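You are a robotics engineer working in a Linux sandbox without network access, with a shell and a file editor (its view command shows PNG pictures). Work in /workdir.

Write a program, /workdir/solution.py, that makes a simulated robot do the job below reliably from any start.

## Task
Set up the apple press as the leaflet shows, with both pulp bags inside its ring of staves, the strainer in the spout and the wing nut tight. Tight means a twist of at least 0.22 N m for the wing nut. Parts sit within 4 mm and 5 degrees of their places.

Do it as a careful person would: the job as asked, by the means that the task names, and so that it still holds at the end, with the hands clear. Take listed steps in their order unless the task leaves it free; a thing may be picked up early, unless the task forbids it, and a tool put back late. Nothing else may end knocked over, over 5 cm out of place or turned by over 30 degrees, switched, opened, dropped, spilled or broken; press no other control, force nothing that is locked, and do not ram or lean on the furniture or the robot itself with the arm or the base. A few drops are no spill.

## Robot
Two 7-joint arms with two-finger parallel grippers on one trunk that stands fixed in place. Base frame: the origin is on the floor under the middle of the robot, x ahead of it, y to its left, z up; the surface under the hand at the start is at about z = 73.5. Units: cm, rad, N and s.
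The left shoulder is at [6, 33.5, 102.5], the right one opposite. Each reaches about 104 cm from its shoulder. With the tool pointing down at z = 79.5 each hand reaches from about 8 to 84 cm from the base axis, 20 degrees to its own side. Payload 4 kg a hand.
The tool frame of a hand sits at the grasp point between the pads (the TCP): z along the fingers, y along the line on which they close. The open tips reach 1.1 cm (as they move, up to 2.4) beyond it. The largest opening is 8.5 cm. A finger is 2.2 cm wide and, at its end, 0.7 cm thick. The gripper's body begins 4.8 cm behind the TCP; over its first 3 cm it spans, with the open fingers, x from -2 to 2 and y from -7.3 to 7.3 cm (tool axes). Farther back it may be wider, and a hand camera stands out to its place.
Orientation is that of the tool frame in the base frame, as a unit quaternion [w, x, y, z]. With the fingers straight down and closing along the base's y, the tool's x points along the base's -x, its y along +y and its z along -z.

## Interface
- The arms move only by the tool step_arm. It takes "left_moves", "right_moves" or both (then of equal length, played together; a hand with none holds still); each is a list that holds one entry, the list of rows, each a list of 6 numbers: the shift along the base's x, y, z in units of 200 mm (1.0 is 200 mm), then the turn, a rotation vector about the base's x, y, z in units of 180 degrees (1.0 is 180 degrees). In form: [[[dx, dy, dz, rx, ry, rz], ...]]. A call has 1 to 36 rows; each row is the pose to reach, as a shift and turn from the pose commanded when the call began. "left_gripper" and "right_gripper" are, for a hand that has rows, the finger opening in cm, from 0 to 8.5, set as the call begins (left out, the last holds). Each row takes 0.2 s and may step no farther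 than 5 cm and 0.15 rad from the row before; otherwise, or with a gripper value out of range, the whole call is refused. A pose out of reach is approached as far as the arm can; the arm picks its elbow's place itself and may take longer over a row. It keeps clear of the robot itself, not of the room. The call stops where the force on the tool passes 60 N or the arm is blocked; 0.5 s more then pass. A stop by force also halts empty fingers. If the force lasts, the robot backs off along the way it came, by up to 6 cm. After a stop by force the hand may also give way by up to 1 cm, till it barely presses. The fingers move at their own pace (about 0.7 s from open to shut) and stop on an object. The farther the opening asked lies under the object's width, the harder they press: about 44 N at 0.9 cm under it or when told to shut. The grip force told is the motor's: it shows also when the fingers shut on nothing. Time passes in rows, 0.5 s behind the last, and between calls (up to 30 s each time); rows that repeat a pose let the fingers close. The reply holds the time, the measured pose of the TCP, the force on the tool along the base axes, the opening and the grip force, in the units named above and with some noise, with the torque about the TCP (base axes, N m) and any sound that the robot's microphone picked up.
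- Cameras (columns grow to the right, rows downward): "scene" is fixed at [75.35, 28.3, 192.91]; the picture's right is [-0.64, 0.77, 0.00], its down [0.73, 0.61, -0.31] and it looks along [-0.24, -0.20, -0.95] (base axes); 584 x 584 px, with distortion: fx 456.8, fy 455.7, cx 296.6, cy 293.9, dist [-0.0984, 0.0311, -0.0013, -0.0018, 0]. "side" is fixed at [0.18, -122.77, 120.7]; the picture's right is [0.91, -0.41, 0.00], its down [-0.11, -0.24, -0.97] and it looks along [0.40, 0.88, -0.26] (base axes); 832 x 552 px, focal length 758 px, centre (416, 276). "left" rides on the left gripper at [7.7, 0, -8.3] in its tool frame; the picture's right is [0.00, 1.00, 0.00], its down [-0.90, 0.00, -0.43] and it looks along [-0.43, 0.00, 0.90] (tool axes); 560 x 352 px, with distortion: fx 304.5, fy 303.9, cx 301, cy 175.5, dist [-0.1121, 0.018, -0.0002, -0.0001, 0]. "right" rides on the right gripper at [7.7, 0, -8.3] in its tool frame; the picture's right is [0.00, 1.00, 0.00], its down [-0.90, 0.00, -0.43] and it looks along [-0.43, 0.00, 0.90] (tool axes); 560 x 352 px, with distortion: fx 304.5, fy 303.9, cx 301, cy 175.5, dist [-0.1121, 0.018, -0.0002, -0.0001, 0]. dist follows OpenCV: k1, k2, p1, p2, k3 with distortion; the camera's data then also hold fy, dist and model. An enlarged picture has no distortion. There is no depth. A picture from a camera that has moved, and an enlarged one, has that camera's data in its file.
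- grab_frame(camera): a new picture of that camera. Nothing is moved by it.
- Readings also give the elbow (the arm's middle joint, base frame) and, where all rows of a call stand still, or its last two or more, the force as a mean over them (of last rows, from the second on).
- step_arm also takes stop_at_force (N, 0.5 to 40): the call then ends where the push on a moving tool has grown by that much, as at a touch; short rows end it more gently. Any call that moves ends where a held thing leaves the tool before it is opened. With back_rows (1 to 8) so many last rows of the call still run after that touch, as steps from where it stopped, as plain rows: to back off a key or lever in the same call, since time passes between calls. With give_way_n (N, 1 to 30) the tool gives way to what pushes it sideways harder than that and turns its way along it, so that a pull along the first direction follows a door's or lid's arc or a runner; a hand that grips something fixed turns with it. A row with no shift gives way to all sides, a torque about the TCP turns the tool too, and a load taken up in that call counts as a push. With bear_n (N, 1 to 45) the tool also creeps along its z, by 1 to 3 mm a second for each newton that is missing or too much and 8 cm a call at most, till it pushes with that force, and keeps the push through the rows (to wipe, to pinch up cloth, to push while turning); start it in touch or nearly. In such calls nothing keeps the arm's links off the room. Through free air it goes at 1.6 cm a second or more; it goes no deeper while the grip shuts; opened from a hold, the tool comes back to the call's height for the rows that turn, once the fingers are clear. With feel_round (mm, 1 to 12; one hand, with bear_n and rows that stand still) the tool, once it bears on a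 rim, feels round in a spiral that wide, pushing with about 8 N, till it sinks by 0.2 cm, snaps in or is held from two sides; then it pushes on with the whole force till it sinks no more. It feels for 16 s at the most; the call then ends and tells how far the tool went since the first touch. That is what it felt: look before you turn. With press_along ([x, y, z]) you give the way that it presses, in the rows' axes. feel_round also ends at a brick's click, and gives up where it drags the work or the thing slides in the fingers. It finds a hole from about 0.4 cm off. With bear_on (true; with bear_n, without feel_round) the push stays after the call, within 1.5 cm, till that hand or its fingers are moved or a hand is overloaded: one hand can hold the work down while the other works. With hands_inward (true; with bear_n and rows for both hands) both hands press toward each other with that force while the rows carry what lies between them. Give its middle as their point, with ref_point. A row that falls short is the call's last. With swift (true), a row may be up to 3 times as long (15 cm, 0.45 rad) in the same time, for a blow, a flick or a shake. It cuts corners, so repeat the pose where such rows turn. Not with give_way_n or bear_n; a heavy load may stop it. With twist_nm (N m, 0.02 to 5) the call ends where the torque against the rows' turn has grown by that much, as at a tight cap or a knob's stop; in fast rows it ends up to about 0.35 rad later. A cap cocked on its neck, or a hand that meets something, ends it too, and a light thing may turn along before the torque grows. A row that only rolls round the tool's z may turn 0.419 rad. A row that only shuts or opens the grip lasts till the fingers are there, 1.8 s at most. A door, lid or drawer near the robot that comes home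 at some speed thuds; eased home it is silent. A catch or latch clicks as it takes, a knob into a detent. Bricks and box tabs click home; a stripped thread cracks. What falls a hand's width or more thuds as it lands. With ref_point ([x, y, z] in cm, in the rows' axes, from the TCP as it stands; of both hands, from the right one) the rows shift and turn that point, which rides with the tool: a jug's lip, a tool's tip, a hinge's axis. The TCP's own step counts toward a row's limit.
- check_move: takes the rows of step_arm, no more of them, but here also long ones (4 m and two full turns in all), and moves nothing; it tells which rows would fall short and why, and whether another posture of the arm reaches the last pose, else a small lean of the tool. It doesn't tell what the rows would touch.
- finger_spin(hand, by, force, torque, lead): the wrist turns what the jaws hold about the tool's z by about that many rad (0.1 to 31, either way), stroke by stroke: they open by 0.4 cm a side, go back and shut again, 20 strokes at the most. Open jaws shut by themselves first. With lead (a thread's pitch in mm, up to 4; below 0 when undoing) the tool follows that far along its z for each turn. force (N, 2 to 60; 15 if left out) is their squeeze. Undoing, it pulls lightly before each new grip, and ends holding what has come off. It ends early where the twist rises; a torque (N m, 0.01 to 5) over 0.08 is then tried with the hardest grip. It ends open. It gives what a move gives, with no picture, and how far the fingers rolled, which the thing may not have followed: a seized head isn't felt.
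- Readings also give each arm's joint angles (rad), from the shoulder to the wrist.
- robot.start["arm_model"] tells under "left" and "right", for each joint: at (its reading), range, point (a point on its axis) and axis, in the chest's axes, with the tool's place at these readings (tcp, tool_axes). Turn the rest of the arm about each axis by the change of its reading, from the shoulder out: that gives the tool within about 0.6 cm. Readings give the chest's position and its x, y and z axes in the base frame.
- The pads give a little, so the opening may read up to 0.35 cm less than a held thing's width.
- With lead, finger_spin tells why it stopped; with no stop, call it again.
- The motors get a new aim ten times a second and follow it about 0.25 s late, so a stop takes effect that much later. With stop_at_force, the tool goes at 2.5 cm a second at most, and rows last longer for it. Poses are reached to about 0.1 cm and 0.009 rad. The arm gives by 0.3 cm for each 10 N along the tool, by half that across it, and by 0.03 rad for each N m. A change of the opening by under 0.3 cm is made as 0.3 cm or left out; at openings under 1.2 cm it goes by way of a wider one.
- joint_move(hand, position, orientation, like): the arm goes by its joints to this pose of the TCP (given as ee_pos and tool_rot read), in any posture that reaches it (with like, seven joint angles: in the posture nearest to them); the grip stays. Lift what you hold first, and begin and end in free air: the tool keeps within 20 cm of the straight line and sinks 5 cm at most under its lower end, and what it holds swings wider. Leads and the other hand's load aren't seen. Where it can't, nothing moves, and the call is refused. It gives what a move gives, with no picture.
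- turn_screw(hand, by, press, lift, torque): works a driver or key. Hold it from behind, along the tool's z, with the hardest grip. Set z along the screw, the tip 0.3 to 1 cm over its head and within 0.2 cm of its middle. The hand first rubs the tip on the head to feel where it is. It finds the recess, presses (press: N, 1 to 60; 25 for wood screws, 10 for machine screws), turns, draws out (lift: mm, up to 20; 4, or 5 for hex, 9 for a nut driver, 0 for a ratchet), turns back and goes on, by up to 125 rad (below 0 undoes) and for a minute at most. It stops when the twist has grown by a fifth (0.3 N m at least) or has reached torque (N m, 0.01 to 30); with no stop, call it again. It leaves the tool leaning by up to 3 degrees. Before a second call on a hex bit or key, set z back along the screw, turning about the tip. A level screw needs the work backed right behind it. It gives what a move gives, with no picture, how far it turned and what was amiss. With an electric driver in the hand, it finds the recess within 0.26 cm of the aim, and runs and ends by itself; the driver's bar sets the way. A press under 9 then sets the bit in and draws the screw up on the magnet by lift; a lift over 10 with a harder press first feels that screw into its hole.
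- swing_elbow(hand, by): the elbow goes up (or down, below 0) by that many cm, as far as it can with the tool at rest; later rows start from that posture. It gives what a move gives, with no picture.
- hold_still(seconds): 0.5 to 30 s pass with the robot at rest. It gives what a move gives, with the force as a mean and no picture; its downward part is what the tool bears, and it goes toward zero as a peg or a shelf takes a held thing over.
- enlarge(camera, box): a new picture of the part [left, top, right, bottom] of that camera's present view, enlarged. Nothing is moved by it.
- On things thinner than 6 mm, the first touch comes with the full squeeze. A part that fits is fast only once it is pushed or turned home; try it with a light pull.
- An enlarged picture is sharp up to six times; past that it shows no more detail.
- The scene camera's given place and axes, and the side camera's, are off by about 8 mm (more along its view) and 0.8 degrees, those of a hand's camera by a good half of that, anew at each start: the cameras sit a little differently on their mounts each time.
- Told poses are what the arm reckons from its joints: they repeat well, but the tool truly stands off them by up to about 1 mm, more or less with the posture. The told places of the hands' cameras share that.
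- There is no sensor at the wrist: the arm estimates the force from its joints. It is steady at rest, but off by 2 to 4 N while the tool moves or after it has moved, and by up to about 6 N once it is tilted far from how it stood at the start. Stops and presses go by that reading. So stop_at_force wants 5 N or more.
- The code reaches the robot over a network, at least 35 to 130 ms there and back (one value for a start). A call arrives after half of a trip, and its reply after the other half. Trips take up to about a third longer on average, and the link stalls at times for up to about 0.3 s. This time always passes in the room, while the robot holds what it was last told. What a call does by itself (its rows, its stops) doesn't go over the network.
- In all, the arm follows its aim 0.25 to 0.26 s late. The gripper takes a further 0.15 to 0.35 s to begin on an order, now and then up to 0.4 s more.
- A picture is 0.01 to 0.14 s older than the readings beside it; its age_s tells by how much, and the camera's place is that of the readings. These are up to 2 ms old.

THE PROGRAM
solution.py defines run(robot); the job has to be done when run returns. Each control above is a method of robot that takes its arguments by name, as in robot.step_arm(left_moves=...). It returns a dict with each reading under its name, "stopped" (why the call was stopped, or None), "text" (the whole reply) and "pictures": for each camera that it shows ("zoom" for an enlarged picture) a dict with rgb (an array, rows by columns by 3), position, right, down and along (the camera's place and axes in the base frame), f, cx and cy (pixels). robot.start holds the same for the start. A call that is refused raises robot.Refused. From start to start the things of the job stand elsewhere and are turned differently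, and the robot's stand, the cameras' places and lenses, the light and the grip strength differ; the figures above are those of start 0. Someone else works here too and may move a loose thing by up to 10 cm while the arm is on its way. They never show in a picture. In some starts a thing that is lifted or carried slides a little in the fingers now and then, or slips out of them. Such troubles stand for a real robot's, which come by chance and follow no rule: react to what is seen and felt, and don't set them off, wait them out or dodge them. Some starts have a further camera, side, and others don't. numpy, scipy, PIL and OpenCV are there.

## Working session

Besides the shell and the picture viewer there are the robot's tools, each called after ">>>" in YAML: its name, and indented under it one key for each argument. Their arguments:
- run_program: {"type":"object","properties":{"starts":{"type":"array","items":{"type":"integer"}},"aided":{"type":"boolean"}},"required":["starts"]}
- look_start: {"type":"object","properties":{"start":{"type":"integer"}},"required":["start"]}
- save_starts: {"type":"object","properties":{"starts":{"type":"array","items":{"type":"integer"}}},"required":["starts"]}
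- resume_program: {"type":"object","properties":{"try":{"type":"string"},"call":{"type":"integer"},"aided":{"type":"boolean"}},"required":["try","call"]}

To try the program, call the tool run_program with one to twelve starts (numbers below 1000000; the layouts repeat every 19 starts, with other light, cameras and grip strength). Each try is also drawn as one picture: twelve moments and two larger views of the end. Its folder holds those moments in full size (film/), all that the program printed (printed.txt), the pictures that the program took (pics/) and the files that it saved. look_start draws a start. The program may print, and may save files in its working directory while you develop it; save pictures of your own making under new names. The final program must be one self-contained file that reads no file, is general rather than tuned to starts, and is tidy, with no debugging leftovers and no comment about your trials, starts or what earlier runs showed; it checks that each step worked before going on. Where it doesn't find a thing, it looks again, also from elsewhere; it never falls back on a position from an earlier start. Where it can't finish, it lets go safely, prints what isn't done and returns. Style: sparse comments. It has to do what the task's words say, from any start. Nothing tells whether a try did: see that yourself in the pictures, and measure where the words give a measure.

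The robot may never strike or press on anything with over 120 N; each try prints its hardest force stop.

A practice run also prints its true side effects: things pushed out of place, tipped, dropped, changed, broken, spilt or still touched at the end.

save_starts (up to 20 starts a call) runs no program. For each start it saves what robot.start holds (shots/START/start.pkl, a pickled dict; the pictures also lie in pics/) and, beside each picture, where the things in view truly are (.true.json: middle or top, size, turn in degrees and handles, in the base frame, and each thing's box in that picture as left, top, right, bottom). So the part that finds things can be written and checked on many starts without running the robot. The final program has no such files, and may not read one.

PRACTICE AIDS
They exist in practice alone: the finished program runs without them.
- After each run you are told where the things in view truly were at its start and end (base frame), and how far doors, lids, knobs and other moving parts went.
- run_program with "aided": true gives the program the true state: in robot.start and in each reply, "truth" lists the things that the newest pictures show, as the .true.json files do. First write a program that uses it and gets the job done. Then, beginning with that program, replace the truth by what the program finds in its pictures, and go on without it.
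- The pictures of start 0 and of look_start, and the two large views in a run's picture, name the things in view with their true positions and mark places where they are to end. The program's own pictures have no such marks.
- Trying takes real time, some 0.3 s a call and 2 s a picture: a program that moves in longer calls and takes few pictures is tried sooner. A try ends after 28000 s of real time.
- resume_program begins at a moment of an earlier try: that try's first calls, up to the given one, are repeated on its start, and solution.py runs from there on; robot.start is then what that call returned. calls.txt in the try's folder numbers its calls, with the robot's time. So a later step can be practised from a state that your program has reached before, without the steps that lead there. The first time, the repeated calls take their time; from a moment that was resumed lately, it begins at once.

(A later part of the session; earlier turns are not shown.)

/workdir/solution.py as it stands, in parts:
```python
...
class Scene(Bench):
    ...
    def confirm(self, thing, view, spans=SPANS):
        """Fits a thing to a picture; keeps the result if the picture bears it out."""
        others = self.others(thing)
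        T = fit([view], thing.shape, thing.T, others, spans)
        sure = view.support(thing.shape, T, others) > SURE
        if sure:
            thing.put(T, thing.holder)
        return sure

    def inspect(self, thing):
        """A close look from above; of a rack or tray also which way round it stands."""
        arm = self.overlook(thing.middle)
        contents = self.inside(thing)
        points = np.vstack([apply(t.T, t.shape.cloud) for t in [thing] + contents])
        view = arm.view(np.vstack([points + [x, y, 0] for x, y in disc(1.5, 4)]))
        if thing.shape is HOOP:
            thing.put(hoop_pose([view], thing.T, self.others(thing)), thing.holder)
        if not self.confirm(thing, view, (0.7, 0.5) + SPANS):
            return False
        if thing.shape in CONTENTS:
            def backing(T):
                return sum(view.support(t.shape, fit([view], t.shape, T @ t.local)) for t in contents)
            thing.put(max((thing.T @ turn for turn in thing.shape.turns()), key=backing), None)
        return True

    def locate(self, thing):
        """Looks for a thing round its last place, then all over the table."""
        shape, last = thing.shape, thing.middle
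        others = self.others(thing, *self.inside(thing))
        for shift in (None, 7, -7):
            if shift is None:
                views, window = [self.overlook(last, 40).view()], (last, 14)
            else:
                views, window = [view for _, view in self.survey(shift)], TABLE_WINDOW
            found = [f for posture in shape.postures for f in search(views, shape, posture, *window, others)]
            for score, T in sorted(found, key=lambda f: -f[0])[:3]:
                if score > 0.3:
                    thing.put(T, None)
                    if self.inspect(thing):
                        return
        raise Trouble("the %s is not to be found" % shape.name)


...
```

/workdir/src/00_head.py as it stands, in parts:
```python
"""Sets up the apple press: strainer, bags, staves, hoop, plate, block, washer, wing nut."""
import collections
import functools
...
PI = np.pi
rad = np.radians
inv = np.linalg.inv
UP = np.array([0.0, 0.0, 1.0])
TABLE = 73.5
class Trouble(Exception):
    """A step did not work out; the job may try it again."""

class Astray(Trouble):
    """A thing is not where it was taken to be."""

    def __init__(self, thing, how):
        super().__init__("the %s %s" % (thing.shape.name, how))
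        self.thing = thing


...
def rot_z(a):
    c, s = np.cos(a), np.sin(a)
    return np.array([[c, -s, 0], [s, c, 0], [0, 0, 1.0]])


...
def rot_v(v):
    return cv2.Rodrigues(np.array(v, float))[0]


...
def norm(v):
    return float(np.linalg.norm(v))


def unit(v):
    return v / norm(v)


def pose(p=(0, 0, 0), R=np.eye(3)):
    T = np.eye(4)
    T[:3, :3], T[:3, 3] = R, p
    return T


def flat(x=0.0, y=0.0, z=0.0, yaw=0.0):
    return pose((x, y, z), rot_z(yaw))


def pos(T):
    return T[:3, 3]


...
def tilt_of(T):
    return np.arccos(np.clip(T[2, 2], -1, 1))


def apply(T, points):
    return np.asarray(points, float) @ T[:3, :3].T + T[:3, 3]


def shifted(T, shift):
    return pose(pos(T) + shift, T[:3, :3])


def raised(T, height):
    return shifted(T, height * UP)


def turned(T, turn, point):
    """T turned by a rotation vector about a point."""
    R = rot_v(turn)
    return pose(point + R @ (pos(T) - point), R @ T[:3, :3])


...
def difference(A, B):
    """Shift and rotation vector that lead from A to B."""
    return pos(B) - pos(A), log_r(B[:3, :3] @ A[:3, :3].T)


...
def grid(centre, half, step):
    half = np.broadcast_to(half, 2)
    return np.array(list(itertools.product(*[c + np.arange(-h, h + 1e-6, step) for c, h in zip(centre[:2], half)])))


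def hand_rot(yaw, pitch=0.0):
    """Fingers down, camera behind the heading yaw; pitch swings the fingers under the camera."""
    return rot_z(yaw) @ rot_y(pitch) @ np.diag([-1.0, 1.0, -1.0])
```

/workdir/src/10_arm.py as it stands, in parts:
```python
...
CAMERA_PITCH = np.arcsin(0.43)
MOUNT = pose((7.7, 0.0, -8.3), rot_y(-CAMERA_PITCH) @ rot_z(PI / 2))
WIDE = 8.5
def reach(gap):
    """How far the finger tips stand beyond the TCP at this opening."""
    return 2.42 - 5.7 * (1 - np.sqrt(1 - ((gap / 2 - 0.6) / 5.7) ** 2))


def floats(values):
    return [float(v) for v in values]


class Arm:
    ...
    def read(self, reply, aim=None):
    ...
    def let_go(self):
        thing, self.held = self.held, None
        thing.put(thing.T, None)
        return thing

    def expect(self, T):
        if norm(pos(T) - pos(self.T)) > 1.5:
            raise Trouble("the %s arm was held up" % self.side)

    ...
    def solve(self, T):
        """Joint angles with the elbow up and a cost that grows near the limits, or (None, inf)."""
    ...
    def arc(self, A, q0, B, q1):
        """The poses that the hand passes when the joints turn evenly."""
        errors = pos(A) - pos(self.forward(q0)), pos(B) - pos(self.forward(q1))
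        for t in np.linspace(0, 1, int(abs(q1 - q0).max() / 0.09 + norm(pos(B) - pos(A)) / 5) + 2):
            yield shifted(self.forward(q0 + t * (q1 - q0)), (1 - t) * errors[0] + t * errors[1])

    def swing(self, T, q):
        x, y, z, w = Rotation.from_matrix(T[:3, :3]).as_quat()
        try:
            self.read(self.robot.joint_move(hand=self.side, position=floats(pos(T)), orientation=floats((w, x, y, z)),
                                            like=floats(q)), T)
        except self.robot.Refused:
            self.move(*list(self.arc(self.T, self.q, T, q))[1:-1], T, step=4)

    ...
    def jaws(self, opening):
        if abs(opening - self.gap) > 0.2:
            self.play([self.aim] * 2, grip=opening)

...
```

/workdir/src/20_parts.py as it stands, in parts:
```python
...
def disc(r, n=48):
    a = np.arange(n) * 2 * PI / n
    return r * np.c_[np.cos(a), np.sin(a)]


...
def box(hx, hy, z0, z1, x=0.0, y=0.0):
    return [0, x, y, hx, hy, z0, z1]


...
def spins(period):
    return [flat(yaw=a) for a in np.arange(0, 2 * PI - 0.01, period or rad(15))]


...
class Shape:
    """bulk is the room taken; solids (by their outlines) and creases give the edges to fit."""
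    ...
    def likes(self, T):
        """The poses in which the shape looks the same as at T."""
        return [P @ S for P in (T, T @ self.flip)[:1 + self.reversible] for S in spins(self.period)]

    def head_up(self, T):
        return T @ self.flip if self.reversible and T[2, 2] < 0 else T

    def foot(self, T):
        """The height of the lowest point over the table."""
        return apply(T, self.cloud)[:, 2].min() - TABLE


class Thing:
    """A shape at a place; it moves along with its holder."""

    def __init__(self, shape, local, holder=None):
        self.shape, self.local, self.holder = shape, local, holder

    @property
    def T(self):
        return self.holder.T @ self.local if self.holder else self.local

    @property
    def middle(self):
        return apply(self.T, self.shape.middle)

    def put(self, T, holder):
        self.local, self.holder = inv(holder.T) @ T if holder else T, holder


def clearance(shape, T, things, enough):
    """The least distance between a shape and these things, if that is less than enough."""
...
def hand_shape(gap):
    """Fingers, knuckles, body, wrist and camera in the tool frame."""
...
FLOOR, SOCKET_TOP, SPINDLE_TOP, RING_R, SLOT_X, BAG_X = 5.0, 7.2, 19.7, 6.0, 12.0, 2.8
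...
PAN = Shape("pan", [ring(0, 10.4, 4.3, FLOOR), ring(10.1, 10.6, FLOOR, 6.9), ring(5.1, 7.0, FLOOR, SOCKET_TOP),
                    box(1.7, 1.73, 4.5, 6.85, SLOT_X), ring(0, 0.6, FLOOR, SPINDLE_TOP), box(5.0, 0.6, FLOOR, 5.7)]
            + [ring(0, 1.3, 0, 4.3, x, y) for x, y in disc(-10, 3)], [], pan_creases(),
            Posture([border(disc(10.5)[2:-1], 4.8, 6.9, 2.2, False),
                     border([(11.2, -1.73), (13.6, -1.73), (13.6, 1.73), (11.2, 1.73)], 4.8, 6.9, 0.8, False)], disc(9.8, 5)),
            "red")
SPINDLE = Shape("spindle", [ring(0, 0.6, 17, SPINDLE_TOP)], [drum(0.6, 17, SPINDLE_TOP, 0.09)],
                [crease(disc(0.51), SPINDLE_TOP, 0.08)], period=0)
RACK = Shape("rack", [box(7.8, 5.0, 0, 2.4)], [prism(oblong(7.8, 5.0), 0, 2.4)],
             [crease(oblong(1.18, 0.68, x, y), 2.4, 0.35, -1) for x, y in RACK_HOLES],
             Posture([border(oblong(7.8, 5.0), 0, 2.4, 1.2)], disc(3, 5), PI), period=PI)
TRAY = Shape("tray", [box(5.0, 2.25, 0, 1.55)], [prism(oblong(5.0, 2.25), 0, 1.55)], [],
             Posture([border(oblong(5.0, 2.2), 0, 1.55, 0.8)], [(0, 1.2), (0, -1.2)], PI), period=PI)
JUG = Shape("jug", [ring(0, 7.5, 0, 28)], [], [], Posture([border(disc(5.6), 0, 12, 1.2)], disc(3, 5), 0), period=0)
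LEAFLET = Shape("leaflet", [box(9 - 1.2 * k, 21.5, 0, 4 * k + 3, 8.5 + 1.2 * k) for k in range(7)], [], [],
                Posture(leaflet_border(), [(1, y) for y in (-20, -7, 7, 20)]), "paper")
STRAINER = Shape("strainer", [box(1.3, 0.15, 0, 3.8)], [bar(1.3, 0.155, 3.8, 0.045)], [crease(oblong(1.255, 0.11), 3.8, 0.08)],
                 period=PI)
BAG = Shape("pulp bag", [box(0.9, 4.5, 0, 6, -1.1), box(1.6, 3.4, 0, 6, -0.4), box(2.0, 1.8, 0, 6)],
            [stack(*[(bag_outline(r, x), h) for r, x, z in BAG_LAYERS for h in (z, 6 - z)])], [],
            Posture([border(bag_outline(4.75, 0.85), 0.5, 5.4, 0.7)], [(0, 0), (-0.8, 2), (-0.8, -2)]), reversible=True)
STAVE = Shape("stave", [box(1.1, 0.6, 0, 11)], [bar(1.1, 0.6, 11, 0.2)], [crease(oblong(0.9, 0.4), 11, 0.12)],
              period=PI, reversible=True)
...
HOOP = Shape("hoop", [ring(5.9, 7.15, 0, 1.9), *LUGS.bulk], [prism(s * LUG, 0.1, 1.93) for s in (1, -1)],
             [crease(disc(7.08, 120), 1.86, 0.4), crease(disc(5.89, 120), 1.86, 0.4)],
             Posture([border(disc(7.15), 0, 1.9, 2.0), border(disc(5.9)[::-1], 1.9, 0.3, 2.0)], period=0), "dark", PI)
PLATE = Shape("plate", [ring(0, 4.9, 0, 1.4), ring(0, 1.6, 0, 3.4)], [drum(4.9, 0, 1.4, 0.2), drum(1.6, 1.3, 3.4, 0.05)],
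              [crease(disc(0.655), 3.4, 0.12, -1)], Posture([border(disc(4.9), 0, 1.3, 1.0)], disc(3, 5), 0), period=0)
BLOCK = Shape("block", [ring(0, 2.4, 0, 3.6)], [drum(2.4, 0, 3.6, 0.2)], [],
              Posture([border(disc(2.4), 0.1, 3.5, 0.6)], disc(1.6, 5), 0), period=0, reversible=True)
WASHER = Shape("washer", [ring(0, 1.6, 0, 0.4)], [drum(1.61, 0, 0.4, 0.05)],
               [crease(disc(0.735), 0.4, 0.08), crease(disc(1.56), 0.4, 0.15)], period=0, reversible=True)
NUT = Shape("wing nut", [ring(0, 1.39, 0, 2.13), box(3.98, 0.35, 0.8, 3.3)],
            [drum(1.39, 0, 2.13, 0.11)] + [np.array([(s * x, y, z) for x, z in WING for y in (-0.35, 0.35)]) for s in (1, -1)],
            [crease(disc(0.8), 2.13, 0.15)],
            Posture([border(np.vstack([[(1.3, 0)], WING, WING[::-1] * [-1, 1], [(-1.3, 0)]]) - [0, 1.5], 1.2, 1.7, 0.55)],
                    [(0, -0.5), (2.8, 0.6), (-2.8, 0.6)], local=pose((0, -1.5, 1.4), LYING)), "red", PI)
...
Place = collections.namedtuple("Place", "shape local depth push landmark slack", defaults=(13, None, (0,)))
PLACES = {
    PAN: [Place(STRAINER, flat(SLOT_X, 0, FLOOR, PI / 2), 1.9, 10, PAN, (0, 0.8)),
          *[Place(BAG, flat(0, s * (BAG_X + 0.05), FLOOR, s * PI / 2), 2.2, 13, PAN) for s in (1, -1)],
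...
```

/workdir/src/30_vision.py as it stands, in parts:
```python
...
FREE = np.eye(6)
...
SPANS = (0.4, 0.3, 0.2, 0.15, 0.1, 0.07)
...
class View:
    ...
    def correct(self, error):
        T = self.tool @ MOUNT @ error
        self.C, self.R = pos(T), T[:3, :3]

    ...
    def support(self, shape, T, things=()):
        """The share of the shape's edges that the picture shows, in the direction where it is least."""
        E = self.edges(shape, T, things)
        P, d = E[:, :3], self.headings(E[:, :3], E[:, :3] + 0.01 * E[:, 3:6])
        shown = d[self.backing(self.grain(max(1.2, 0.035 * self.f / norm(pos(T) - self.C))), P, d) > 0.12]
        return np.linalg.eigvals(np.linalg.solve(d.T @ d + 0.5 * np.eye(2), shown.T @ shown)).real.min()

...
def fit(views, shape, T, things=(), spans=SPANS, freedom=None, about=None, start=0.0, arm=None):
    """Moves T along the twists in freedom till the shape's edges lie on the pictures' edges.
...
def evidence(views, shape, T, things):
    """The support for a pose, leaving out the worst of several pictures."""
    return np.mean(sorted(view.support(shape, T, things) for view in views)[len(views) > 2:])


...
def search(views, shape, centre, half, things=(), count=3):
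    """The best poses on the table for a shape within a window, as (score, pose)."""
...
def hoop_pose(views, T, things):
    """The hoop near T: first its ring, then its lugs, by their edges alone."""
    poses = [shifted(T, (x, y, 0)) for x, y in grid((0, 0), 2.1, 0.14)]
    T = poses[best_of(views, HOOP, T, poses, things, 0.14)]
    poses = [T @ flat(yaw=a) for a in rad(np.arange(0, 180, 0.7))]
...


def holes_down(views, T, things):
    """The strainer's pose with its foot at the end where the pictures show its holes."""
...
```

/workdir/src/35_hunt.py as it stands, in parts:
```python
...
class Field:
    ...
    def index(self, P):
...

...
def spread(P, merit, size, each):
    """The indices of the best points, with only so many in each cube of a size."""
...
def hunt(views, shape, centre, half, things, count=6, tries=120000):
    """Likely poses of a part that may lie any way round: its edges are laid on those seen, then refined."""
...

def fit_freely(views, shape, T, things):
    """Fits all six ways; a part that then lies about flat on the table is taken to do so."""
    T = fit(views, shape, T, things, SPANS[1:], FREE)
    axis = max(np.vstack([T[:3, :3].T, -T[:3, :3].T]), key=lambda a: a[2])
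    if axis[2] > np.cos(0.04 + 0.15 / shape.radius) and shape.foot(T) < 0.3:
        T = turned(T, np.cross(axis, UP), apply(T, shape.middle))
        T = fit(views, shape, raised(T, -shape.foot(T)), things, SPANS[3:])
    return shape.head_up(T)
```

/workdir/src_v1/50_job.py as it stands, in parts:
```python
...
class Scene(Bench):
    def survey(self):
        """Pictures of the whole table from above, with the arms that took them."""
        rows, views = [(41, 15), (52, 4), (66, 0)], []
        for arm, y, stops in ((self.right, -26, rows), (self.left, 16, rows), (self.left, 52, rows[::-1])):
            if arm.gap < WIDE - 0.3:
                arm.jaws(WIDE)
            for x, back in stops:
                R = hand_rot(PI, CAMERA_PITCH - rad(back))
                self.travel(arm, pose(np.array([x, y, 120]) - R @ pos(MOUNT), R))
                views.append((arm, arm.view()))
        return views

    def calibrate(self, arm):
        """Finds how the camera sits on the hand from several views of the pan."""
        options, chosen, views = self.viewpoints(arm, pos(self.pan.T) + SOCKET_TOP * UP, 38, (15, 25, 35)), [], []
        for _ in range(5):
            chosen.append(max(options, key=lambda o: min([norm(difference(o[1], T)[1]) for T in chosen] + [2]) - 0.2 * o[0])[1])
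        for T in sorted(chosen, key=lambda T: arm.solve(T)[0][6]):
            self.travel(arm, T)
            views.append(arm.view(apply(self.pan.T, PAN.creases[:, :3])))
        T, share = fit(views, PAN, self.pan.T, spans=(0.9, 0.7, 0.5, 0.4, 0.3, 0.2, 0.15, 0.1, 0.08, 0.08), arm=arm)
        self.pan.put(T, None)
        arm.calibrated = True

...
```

```bash
cd /workdir; python - <<'E'
import re
p='src/00_head.py'; s=open(p).read()
s=s.replace('''class Astray(Trouble):''','''class Hopeless(Exception):
    """The job cannot be finished."""


class Astray(Trouble):''')
open(p,'w').write(s)
p='src/10_arm.py'; s=open(p).read()
s=s.replace("thing.put(thing.T, None)","thing.put(thing.T)")
open(p,'w').write(s)
p='src/20_parts.py'; s=open(p).read()
s=s.replace('''    """A shape at a place; it moves along with its holder."""

    def __init__(self, shape, local, holder=None):
        self.shape, self.local, self.holder = shape, local, holder
''','''    """A shape at a pose; it moves along with its holder, in which it may fill a place."""

    def __init__(self, shape, local, holder=None, place=None):
        self.shape, self.local, self.holder, self.place = shape, local, holder, place
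''')
s=s.replace('''    def put(self, T, holder):
        self.local, self.holder = inv(holder.T) @ T if holder else T, holder
''','''    def put(self, T, holder=None, place=None):
        self.local, self.holder, self.place = inv(holder.T) @ T if holder else T, holder, place

    def move(self, T):
        self.put(T, self.holder, self.place)

    def surround(self, margin):
        return np.vstack([apply(self.T, self.shape.cloud) + [x, y, 0] for x, y in disc(margin, 4)])
''')
s=s.replace('''PLACES = {
''','''ANYWHERE = Place(None, None, 1.4, 7)
PLACES = {
''')
open(p,'w').write(s)
p='src/35_hunt.py'; s=open(p).read()
i=s.index('def fit_freely')
s=s[:i]+'''def fit_freely(views, shape, T, things):
    """The better of two fits, with its evidence: in all six ways, and flat on the table."""
    T = fit(views, shape, T, things, SPANS, FREE)
    axis = max(np.vstack([T[:3, :3].T, -T[:3, :3].T]), key=lambda a: a[2])
    level = turned(T, unit(np.cross(axis, UP) + 1e-9) * np.arccos(min(axis[2], 1)), apply(T, shape.middle))
    level = fit(views, shape, raised(level, -shape.foot(level)), things)
    fits = [(evidence(views, shape, P, things) + bonus, P) for P, bonus in ((shape.head_up(T), 0), (shape.head_up(level), 0.03))]
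    return max(fits, key=lambda f: f[0])
'''
open(p,'w').write(s)
E
cat > src/40_motion.py <<'E'


# ---------------------------------------------------------------- free paths and viewpoints

CLUTTER = Shape("whatever may have been moved", [box(90, 120, 0, 3.0, 60)])
CLUTTER.cloud = CLUTTER.cloud[:0]


class Bench:
    """The two arms among the things on the table."""

    def __init__(self, robot):
        self.left, self.right = self.arms = Arm(robot, "left"), Arm(robot, "right")
        self.things, self.lost, self.parked = [], [], set()

    def others(self, *apart):
        return [t for t in self.things if t not in apart and t not in self.lost]

    def room(self, arm, gap, T, enough):
        """The clearance of a hand, with what it holds, at a pose."""
        things = self.others(arm.held) + [Thing(CLUTTER, flat(z=TABLE))]
        least = clearance(hand_shape(round(gap, 1)), T, things, enough)
        return clearance(arm.held.shape, T @ arm.held.local, things, least) if arm.held else least

    def ascent(self, arm, T, level):
        """Poses straight up from T that lean toward the shoulder where the arm needs it."""
        poses, axis, lean = [T], unit(np.cross(UP, arm.shoulder - pos(T))), 0
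        limit = max(1.2, min(arm.solve(T)[1], 3) + 0.3)
        rise = max(0, level - T[2, 3])
        for height in np.linspace(0, rise, int(np.ceil(rise / 2.5)) + 1)[1:]:
            leans = ((a, turned(raised(T, height), rad(a) * axis, pos(T) + height * UP)) for a in range(lean, 50, 3))
            lean, P = next(((a, P) for a, P in leans if arm.solve(P)[1] < limit), (None, None))
            if P is None:
                return None
            poses.append(P)
        return poses

    def route(self, arm, goal, gap):
        """The lowest way up, across by the joints and down that keeps clear of everything."""
        best = -np.inf, None
        for level in np.arange(min(arm.T[2, 3], goal[2, 3], 120), 126, 3.0):
            up, down = self.ascent(arm, arm.aim, level), self.ascent(arm, goal, level)
            if not up or not down:
                continue
            q0, q1 = arm.solve(up[-1])[0] if len(up) > 1 else arm.q, arm.solve(down[-1])[0]
            if q1 is None:
                continue
            least = 3.5
            for T in arm.arc(up[-1], q0, down[-1], q1):
                least = self.room(arm, gap, T, least)
                if least <= max(best[0], 0):
                    break
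            if least > best[0]:
                best = least, (up, down[::-1], q1)
            if least >= 3.5:
                break
        if best[0] < 1.0:
            raise Trouble("no free way for the %s arm" % arm.side)
        return best[1]

    def travel(self, arm, goal, gap=None, alone=True):
        """Takes a hand to a pose, with the other arm out of the way; gap is the opening to arrive with."""
        if alone:
            self.park(self.left if arm is self.right else self.right)
        self.parked.discard(arm)
        up, down, q = self.route(arm, goal, gap or arm.gap)
        if len(up) > 1:
            arm.move(*up[1:])
            arm.expect(up[-1])
        arm.jaws(gap or arm.gap)
        arm.swing(down[0], q)
        arm.expect(down[0])
        if len(down) > 1:
            arm.move(*down[1:])
            arm.expect(goal)

    def park(self, arm):
        if arm not in self.parked:
            self.travel(arm, pose((30, 54 * arm.sign, 110), hand_rot(PI)), alone=False)
            self.parked.add(arm)

    def viewpoints(self, arm, point, distance, tilts=(0, 12, 24, 36), sides=(0,)):
        """Poses from which the hand's camera faces a point, as (cost, pose), cheapest first.

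        The camera is tilted toward the shoulder, or so many degrees to a side of it."""
        axis, found = unit(np.cross(UP, arm.shoulder - point)), []
        for tilt, side, yaw in itertools.product(rad(tilts), rad(sides), rad(np.arange(0, 360, 20))):
            R = rot_v(tilt * rot_z(side) @ axis) @ hand_rot(yaw, CAMERA_PITCH) @ MOUNT[:3, :3]
            T = pose(point - distance * R[:, 2], R) @ inv(MOUNT)
            q, cost = arm.solve(T)
            if cost < 1.5:
                found.append((cost + 2 * tilt - abs(side) + 0.1 * abs(q[4:] - arm.q[4:]).sum(), T))
        return (f for f in sorted(found, key=lambda f: f[0]) if self.room(arm, WIDE, f[1], 3.5) >= 3.5)

    def overlook(self, point, distance=34):
        """Brings a camera above a point and returns its arm."""
        options = [(cost + 0.3 * (arm in self.parked), T, arm) for arm in self.arms
                   for cost, T in itertools.islice(self.viewpoints(arm, point, distance), 1)]
        if not options:
            raise Trouble("no camera gets a view of the place")
        _, T, arm = min(options, key=lambda o: o[0])
        self.travel(arm, T, WIDE)
        return arm

    def look_round(self, point, distance, points=None):
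        """Pictures of a place from above and from three sides."""
        arm = self.overlook(point, distance)
        views = [arm.view(points)]
        for sides in ((110, 85, 60), (0,), (-110, -85, -60)):
            for _, T in itertools.islice(self.viewpoints(arm, point, distance, (27, 37), sides), 1):
                self.travel(arm, T)
                views.append(arm.view(points))
        return views
E
cat > src/45_grasps.py <<'E'


# ---------------------------------------------------------------- grasps

HOVER = 5.0
Grasp = collections.namedtuple("Grasp", "tool width before after cost")
# A part rests at T; the hand has it slack higher, and clears the site by going along pull and then up by rise.
Site = collections.namedtuple("Site", "T holder place cost slack rise pull", defaults=(None, ANYWHERE, 0, 0, HOVER, 0 * UP))
Plan = collections.namedtuple("Plan", "cost arm thing grasp start goal")


def grasps(point, yaw, pad, openings, pitches, cost=0.0, frame=np.eye(4)):
    """Tool poses in a part's frame with the point pad behind the tips; openings: on the part, before and after."""
    rotations = [hand_rot(yaw, pitch) for pitch in rad(pitches)]
    return [Grasp(frame @ pose(point - R[:, 2] * (reach(openings[0]) - pad), R), *openings, cost) for R in rotations]


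def slanted(height, yaw, depth, openings, pitches, cost):
    """Grasps for a lying part: the fingers' lower corners reach depth beyond its axis."""
    out = []
    for pitch, way in itertools.product(pitches, (1, -1)):
        point = rot_z(yaw) @ [way * (1.1 * np.cos(rad(pitch)) - depth), 0, height]
        out += grasps(point, yaw, 0, openings, [way * pitch], cost)
    return out


LEANS = np.array([0, -10, 10, -20, 20, -30, 30, -40, 40, 50])
SLANTS = np.array([40, 50, 60, 75, 90])
BAG_LYING = [pose((0, 0, 3), np.array([[0, 0, s], [s, 0, 0], [0, 1.0, 0]])) for s in (1, -1)]
GRASPS = {
    STRAINER: grasps((0, 0, 3.2), PI / 2, 0.6, (2.6, 3.8, 3.3), LEANS) + grasps((0, 0, 3.2), 0, 0.6, (0.3, 1.8, 1.5), LEANS, 1)
    + slanted(2.6, PI / 2, 0.17, (2.6, 4.0, 3.3), SLANTS, 1),
    STAVE: grasps((0, 0, 10.2), 0, 0.85, (1.2, 2.6, 1.9), LEANS) + grasps((0, 0, 10.2), PI / 2, 0.85, (2.2, 3.4, 2.9), LEANS, 1.5)
    + [g for height, pitches, cost in ((8.8, SLANTS, 1), (7.0, (50, 70, 90), 2), (5.5, (70, 90), 2.5))
       for yaw, openings in ((PI / 2, (2.2, 3.6, 2.9)), (0, (1.2, 2.6, 1.9))) for g in slanted(height, yaw, 0.5, openings, pitches, cost)],
    BAG: [g for side, way, off in itertools.product((1, -1), (1, -1), (1.9, 2.3)) for g in
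          grasps((0, side * off, 5.0), way * PI / 2, 0.85, (3.9, 5.6, 4.25), side * way * np.array([12, 20, 28, 36]), off - 1.9)]
    + grasps((0, 0, 4.8), PI / 2, 0.85, (4.05, 5.6, 4.7), LEANS[:7], 1) + grasps((0, 0, 4.8), -PI / 2, 0.85, (4.05, 5.6, 4.7), LEANS[:7], 1)
    + [g for frame, way, (x, pitches) in itertools.product(BAG_LYING, (1, -1), ((1.8, (40, 55)), (0, (0, 20)))) for g in
       grasps((way * x, 0, 0), (way < 0) * PI, 0.9, (6.0, 7.6, 6.6), np.r_[pitches], 1, frame)
       + grasps((way * x, 0, 0), (way > 0) * PI, 0.9, (6.0, 7.6, 6.6), -np.r_[pitches], 1, frame)],
    HOOP: [g for (yaw, cost), x in itertools.product(((PI, 0), (0, 2)), (8.35, 8.6)) for g in
           grasps((x, 0, 1.0), yaw, 0.6, (1.4, 3.0, 2.4), LEANS, cost + 2 * (x - 8.35))],
    PLATE: grasps((0, 0, 2.7), 0, 0.7, (3.2, 4.6, 3.9), LEANS),
    BLOCK: grasps((0, 0, 2.5), 0, 1.0, (4.8, 6.4, 5.6), np.r_[LEANS, -50, 60, 70]),
    WASHER: [g for tips, cost in ((-0.35, 0), (0, 1), (0.12, 3)) for g in grasps((0, 0, tips), 0, 0, (3.2, 4.4, 4.0), LEANS[:7], cost)],
    NUT: grasps((0, 0, 2.1), PI / 2, 0.7, (8.0, WIDE, WIDE), (60, 70, 50, 80, 90, 30, 10, 0))
    + grasps((0, 0, 2.1), PI / 2, 0.7, (8.0, WIDE, WIDE), (-60, -70, -50, -80, -90, -30, -10), 1),
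}


def way_off(tool):
    """The way by which an open hand comes and goes: along the fingers' faces, and upward if they stand steep."""
    closing = tool[:3, 1]
    return unit(UP - closing[2] * closing if abs(closing[2]) < 0.7 else -tool[:3, 2] * [1, 1, 0])


def hand_room(grasp, gap, site, things):
    """The clearance, up to 0.8, of the hand that comes to a site or leaves it with this opening."""
    hand = hand_shape(gap)
    tool = raised(site.T, site.slack) @ grasp.tool @ flat(z=reach(grasp.width) - reach(gap))
    least = min(0.8, apply(tool, hand.cloud)[:, 2].min() - TABLE + 0.15)
    for shift in [0 * UP] + [site.pull + d * way_off(tool) for d in (1.5, 3, HOVER, 8)]:
        least = clearance(hand, shifted(tool, shift), things, least) if least > 0 else least
    return least


def shaft(shape, T, things):
    """How far a part has to rise from this pose to be clear of the other things."""
    return next((h + 1 for h in range(26, 2, -1) if clearance(shape, raised(T, h), things, 1.2) < 1.2), 3)


def starts_of(thing, pan):
    """The thing's site, in each of its like poses; from under the pan it is drawn out sideways."""
    pull = 0 * UP
    while thing.middle[2] < TABLE + 4 and any(clearance(thing.shape, shifted(thing.T, pull + h * UP), [pan], 0.5) < 0.3
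                                              for h in range(2, 8)):
        pull += unit((thing.middle - pos(pan.T)) * [1, 1, 0])
    return [Site(T, thing.holder, thing.place or ANYWHERE, pull=pull) for T in thing.shape.likes(thing.T)]


def goals_of(shape, sites, things):
    """Every way to set a part at one of these sites."""
    goals = []
    for site in sites:
        if site.holder:
            site = site._replace(rise=shaft(shape, site.T, things) + 2)
        poses = [site.T @ spin for spin in spins(0)] if site.place.landmark is SPINDLE else shape.likes(site.T)
        goals += [site._replace(T=T, slack=slack, cost=site.cost + 3 * k) for k, slack in enumerate(site.place.slack) for T in poses]
    return goals


def best_site(arm, grasp, gap, sites, things, bound):
    """The site at which a hand works most easily with this grasp, and the cost; None if that is over bound."""
    options = []
    for site in sites:
        tool = raised(site.T, site.slack) @ grasp.tool
        lean = PI - tilt_of(tool)
        cost = site.cost + lean * (lean + 0.3)
        if lean < rad(95) and cost < bound:
            options.append((cost, arm.solve(tool)[1], tool, site))
    best = bound, None
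    for cost, strain, tool, site in sorted(options, key=lambda o: o[0] + o[1]):
        if cost + strain >= best[0]:
            break
        cost += max(strain, arm.solve(shifted(tool, site.pull + site.rise * UP))[1])
        room = hand_room(grasp, gap, site, things) if cost < best[0] else 0
        if room > 0.08 and cost + 4 * (0.8 - room) ** 2 < best[0]:
            best = cost + 4 * (0.8 - room) ** 2, site
    return best


def plan_move(arms, thing, starts, goals, things):
    """The cheapest way to bring a part to one of the goals, or None; arms maps arms to costs."""
    best, alone = Plan(16.0, *[None] * 5), [Thing(thing.shape, np.eye(4))]
    for grasp, arm in itertools.product(GRASPS[thing.shape], arms):
        cost = grasp.cost + arms[arm]
        if cost < best.cost and clearance(hand_shape(grasp.before), grasp.tool, alone, 1) > 0.04:
            taking, start = best_site(arm, grasp, grasp.before, starts, things, best.cost - cost)
            if start:
                setting, goal = best_site(arm, grasp, grasp.after, goals, things, best.cost - cost - taking)
                if goal:
                    best = Plan(cost + taking + setting, arm, thing, grasp, start, goal)
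    return best if best.arm else None
E
cat > src/50_scene.py <<'E'


# ---------------------------------------------------------------- finding the parts

TABLE_WINDOW = (52, 12), (32, 66)
BACK_WINDOW = (85, 15), (25, 60)
SURE = 0.45


def sits(T, site):
    """Whether a part at T is at home in a site; only the bags and the hoop have play there."""
    shape = site.place.shape
    shift = apply(T, shape.middle) - apply(site.T, shape.middle)
    angle = tilt_of(T) if shape is NUT or not shape.period else min(norm(difference(T, P)[1]) for P in shape.likes(site.T))
    distance, degrees = (0.3, 3.8) if shape in (BAG, HOOP) else (0.55, 9)
    return norm(shift[:2]) < distance and angle < rad(degrees) and -1.5 < shift[2] < 0.35


class Scene(Bench):
    def add(self, shape, T):
        thing = Thing(shape, T)
        self.things.append(thing)
        if shape in (RACK, TRAY):
            self.things += [Thing(place.shape, place.local, thing, place) for place in PLACES[shape]]
        return thing

    def every(self, shape):
        return [t for t in self.things if t.shape is shape]

    def inside(self, holder):
        return [t for t in self.things if t.holder is holder]

    def sites(self, shape, *kinds):
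        """The empty places for a shape in holders of these kinds."""
        return [Site(holder.T @ place.local, holder, place) for kind in kinds for holder in self.every(kind)
                for place in PLACES[kind] if place.shape is shape and not any(t.place is place for t in self.inside(holder))]

    def survey(self, shift):
        """Pictures of the whole table from above, with the arms that took them."""
        rows, views = [(41, 15), (52, 4), (66, 0)], []
        for arm, y, stops in ((self.right, -26, rows), (self.left, 16, rows), (self.left, 52, rows[::-1])):
            for x, back in stops:
                R = hand_rot(PI + rad(2 * shift), CAMERA_PITCH - rad(back))
                self.travel(arm, pose(np.array([x - abs(shift) / 2, y + shift, 120]) - R @ pos(MOUNT), R), WIDE)
                views.append((arm, arm.view()))
        return views

    def calibrate(self, arm):
        """Finds how the camera sits on the hand from several views of the pan."""
        options, chosen, views = list(self.viewpoints(arm, pos(self.pan.T) + SOCKET_TOP * UP, 38, (15, 25, 35))), [], []
        if not options:
            return False
        for _ in range(5):
            chosen.append(max(options, key=lambda o: min([norm(difference(o[1], T)[1]) for T in chosen] + [2]) - 0.2 * o[0])[1])
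        for T in sorted(chosen, key=lambda T: arm.solve(T)[0][6]):
            self.travel(arm, T)
            views.append(arm.view(apply(self.pan.T, PAN.creases[:, :3])))
        self.pan.move(fit(views, PAN, self.pan.T, spans=(0.9, 0.7, 0.5, 0.4, 0.3, 0.2, 0.15, 0.1, 0.08, 0.08), arm=arm))
        arm.calibrated = min(view.support(PAN, self.pan.T) for view in views) > SURE
        return arm.calibrated

    def find_pan(self):
        """Finds the pan and calibrates both cameras on it; returns pictures of the whole table."""
        for shift in (0, 7, -7):
            self.things = []
            for arm in self.arms:
                arm.cam_error, arm.calibrated = np.eye(4), False
            survey = self.survey(shift)
            for _, T in search([view for _, view in survey], PAN, *TABLE_WINDOW)[:1]:
                self.pan = self.add(PAN, T)
                if all(self.calibrate(arm) for arm in self.arms):
                    for arm, view in survey:
                        view.correct(arm.cam_error)
                    return [view for _, view in survey]
        raise Hopeless("the pan is not to be found")

    def take_stock(self):
        views, missing = self.find_pan(), []
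        for shape in (LEAFLET, JUG, RACK, RACK, PLATE, TRAY, NUT, BAG, BAG, HOOP, BLOCK):
            fixture = shape in (LEAFLET, JUG)
            found = search(views, shape, *(BACK_WINDOW if fixture else TABLE_WINDOW), self.things)
            if found and found[0][0] > 0.3:
                self.add(shape, found[0][1])
            elif not fixture:
                missing.append(shape)
        for thing in sorted(self.inside(None), key=lambda t: -t.middle[1]):
            if thing.shape not in (PAN, LEAFLET, JUG) and not self.inspect(thing):
                self.lost.append(thing)
        self.lost += [self.add(shape, self.pan.T) for shape in missing]

    def confirm(self, thing, view, spans=SPANS):
        """Fits a thing to a picture; keeps the result if the picture bears it out."""
        others = self.others(thing)
        T = fit([view], thing.shape, thing.T, others, spans)
        sure = view.support(thing.shape, T, others) > SURE
        if sure:
            thing.move(T)
        return sure

    def inspect(self, thing):
        """A close look from above; of a rack or tray also which way round it stands."""
        contents = self.inside(thing) if thing is not self.pan else []
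        view = self.overlook(thing.middle).view(np.vstack([t.surround(1.5) for t in [thing] + contents]))
        if thing.shape is HOOP:
            thing.move(hoop_pose([view], thing.T, self.others(thing)))
        if not self.confirm(thing, view, (0.7, 0.5) + SPANS):
            return False
        if contents:
            def backing(T):
                return sum(view.support(t.shape, fit([view], t.shape, T @ t.local)) for t in contents)
            thing.move(max(thing.shape.likes(thing.T), key=backing))
        return True

    def examine(self, thing):
        """Close pictures from several sides, to tell how a part lies and whether it sits in a place."""
        shape, others = thing.shape, self.others(thing)
        views = self.look_round(thing.middle, 32, thing.surround(1.5))
        starts = [thing.T] + hunt(views, shape, thing.middle, shape.radius + 2, others, 3)
        sure, T = max((fit_freely(views, shape, T, others) for T in starts), key=lambda f: f[0])
        thing.put(holes_down(views, T, others) if shape is STRAINER else T)
        for site in self.sites(shape, *PLACES):
            if sure > SURE and sits(thing.T, site):
                thing.put(thing.T, site.holder, site.place)
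        return sure > SURE

    def guesses(self, thing, point):
        """Poses near a point at which the pictures suggest the thing, the likeliest first."""
        views, shape, others = self.look_round(point, 38), thing.shape, self.others(thing, *self.inside(thing))
        poses = [T for score, T in search(views, shape, point, 22, others) if score > 0.3] if shape.posture else []
        if shape in PLACES:
            return poses
        seated = [site.T for site in self.sites(shape, *PLACES) if evidence(views, shape, site.T, others) > 0.1]
        found = [(evidence(views, shape, fit(views, shape, T, others), others) + 0.08, T) for T in seated]
        for T in poses + hunt(views, shape, point, 22, others):
            found.append(fit_freely(views, shape, hoop_pose(views, T, others) if shape is HOOP else T, others))
        found = [(sure, T, apply(T, shape.middle)) for sure, T in sorted(found, key=lambda f: -f[0]) if sure > 0.25]
        return [T for k, (_, T, middle) in enumerate(found) if all(norm(middle - f[2]) > 1.5 for f in found[:k])][:3]

    def locate(self, thing):
        """Looks for a thing round its last place, then all over the table."""
        holder = thing.holder
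        if holder and not self.inspect(holder):
            self.locate(holder)
        last = thing.middle[:2]
        for x, y in [last, *sorted(grid((54, 17), (14, 56), 28), key=lambda xy: norm(xy - last))]:
            with contextlib.suppress(Trouble):
                for T in self.guesses(thing, np.array([x, y, TABLE + 3])):
                    thing.put(T)
                    if self.inspect(thing) if thing.shape in PLACES else self.examine(thing):
                        return
        raise Hopeless("the %s is not to be found" % thing.shape.name)

    def free_spots(self, thing):
        """Points between the things on the table, and so on the table too, with room for a part."""
        others = self.others(thing)
        outline = np.array([t.middle[:2] for t in others] + self.stock, np.float32)
        points = [xy for xy in grid(*TABLE_WINDOW, 2.0) if cv2.pointPolygonTest(cv2.convexHull(outline), floats(xy), True) > 2]
        points = np.c_[points, np.full(len(points), TABLE)]
        room = np.min([t.shape.distance(apply(inv(t.T), points + z * UP)) for t in others for z in (1, 5)], axis=0) - thing.shape.radius
        merit = np.minimum(room, 12) - 0.15 * abs(np.array([self.strain(p) for p in points]) - 52)
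        return [points[i] for i in spread(points, merit, 20, 1)[:4] if room[i] > 1.5]

    def strain(self, point):
        return min(norm((point - arm.shoulder)[:2]) for arm in self.arms)
E
sed -i 's/^import collections$/import collections\nimport contextlib/' src/00_head.py
```

```text
(no output)
```

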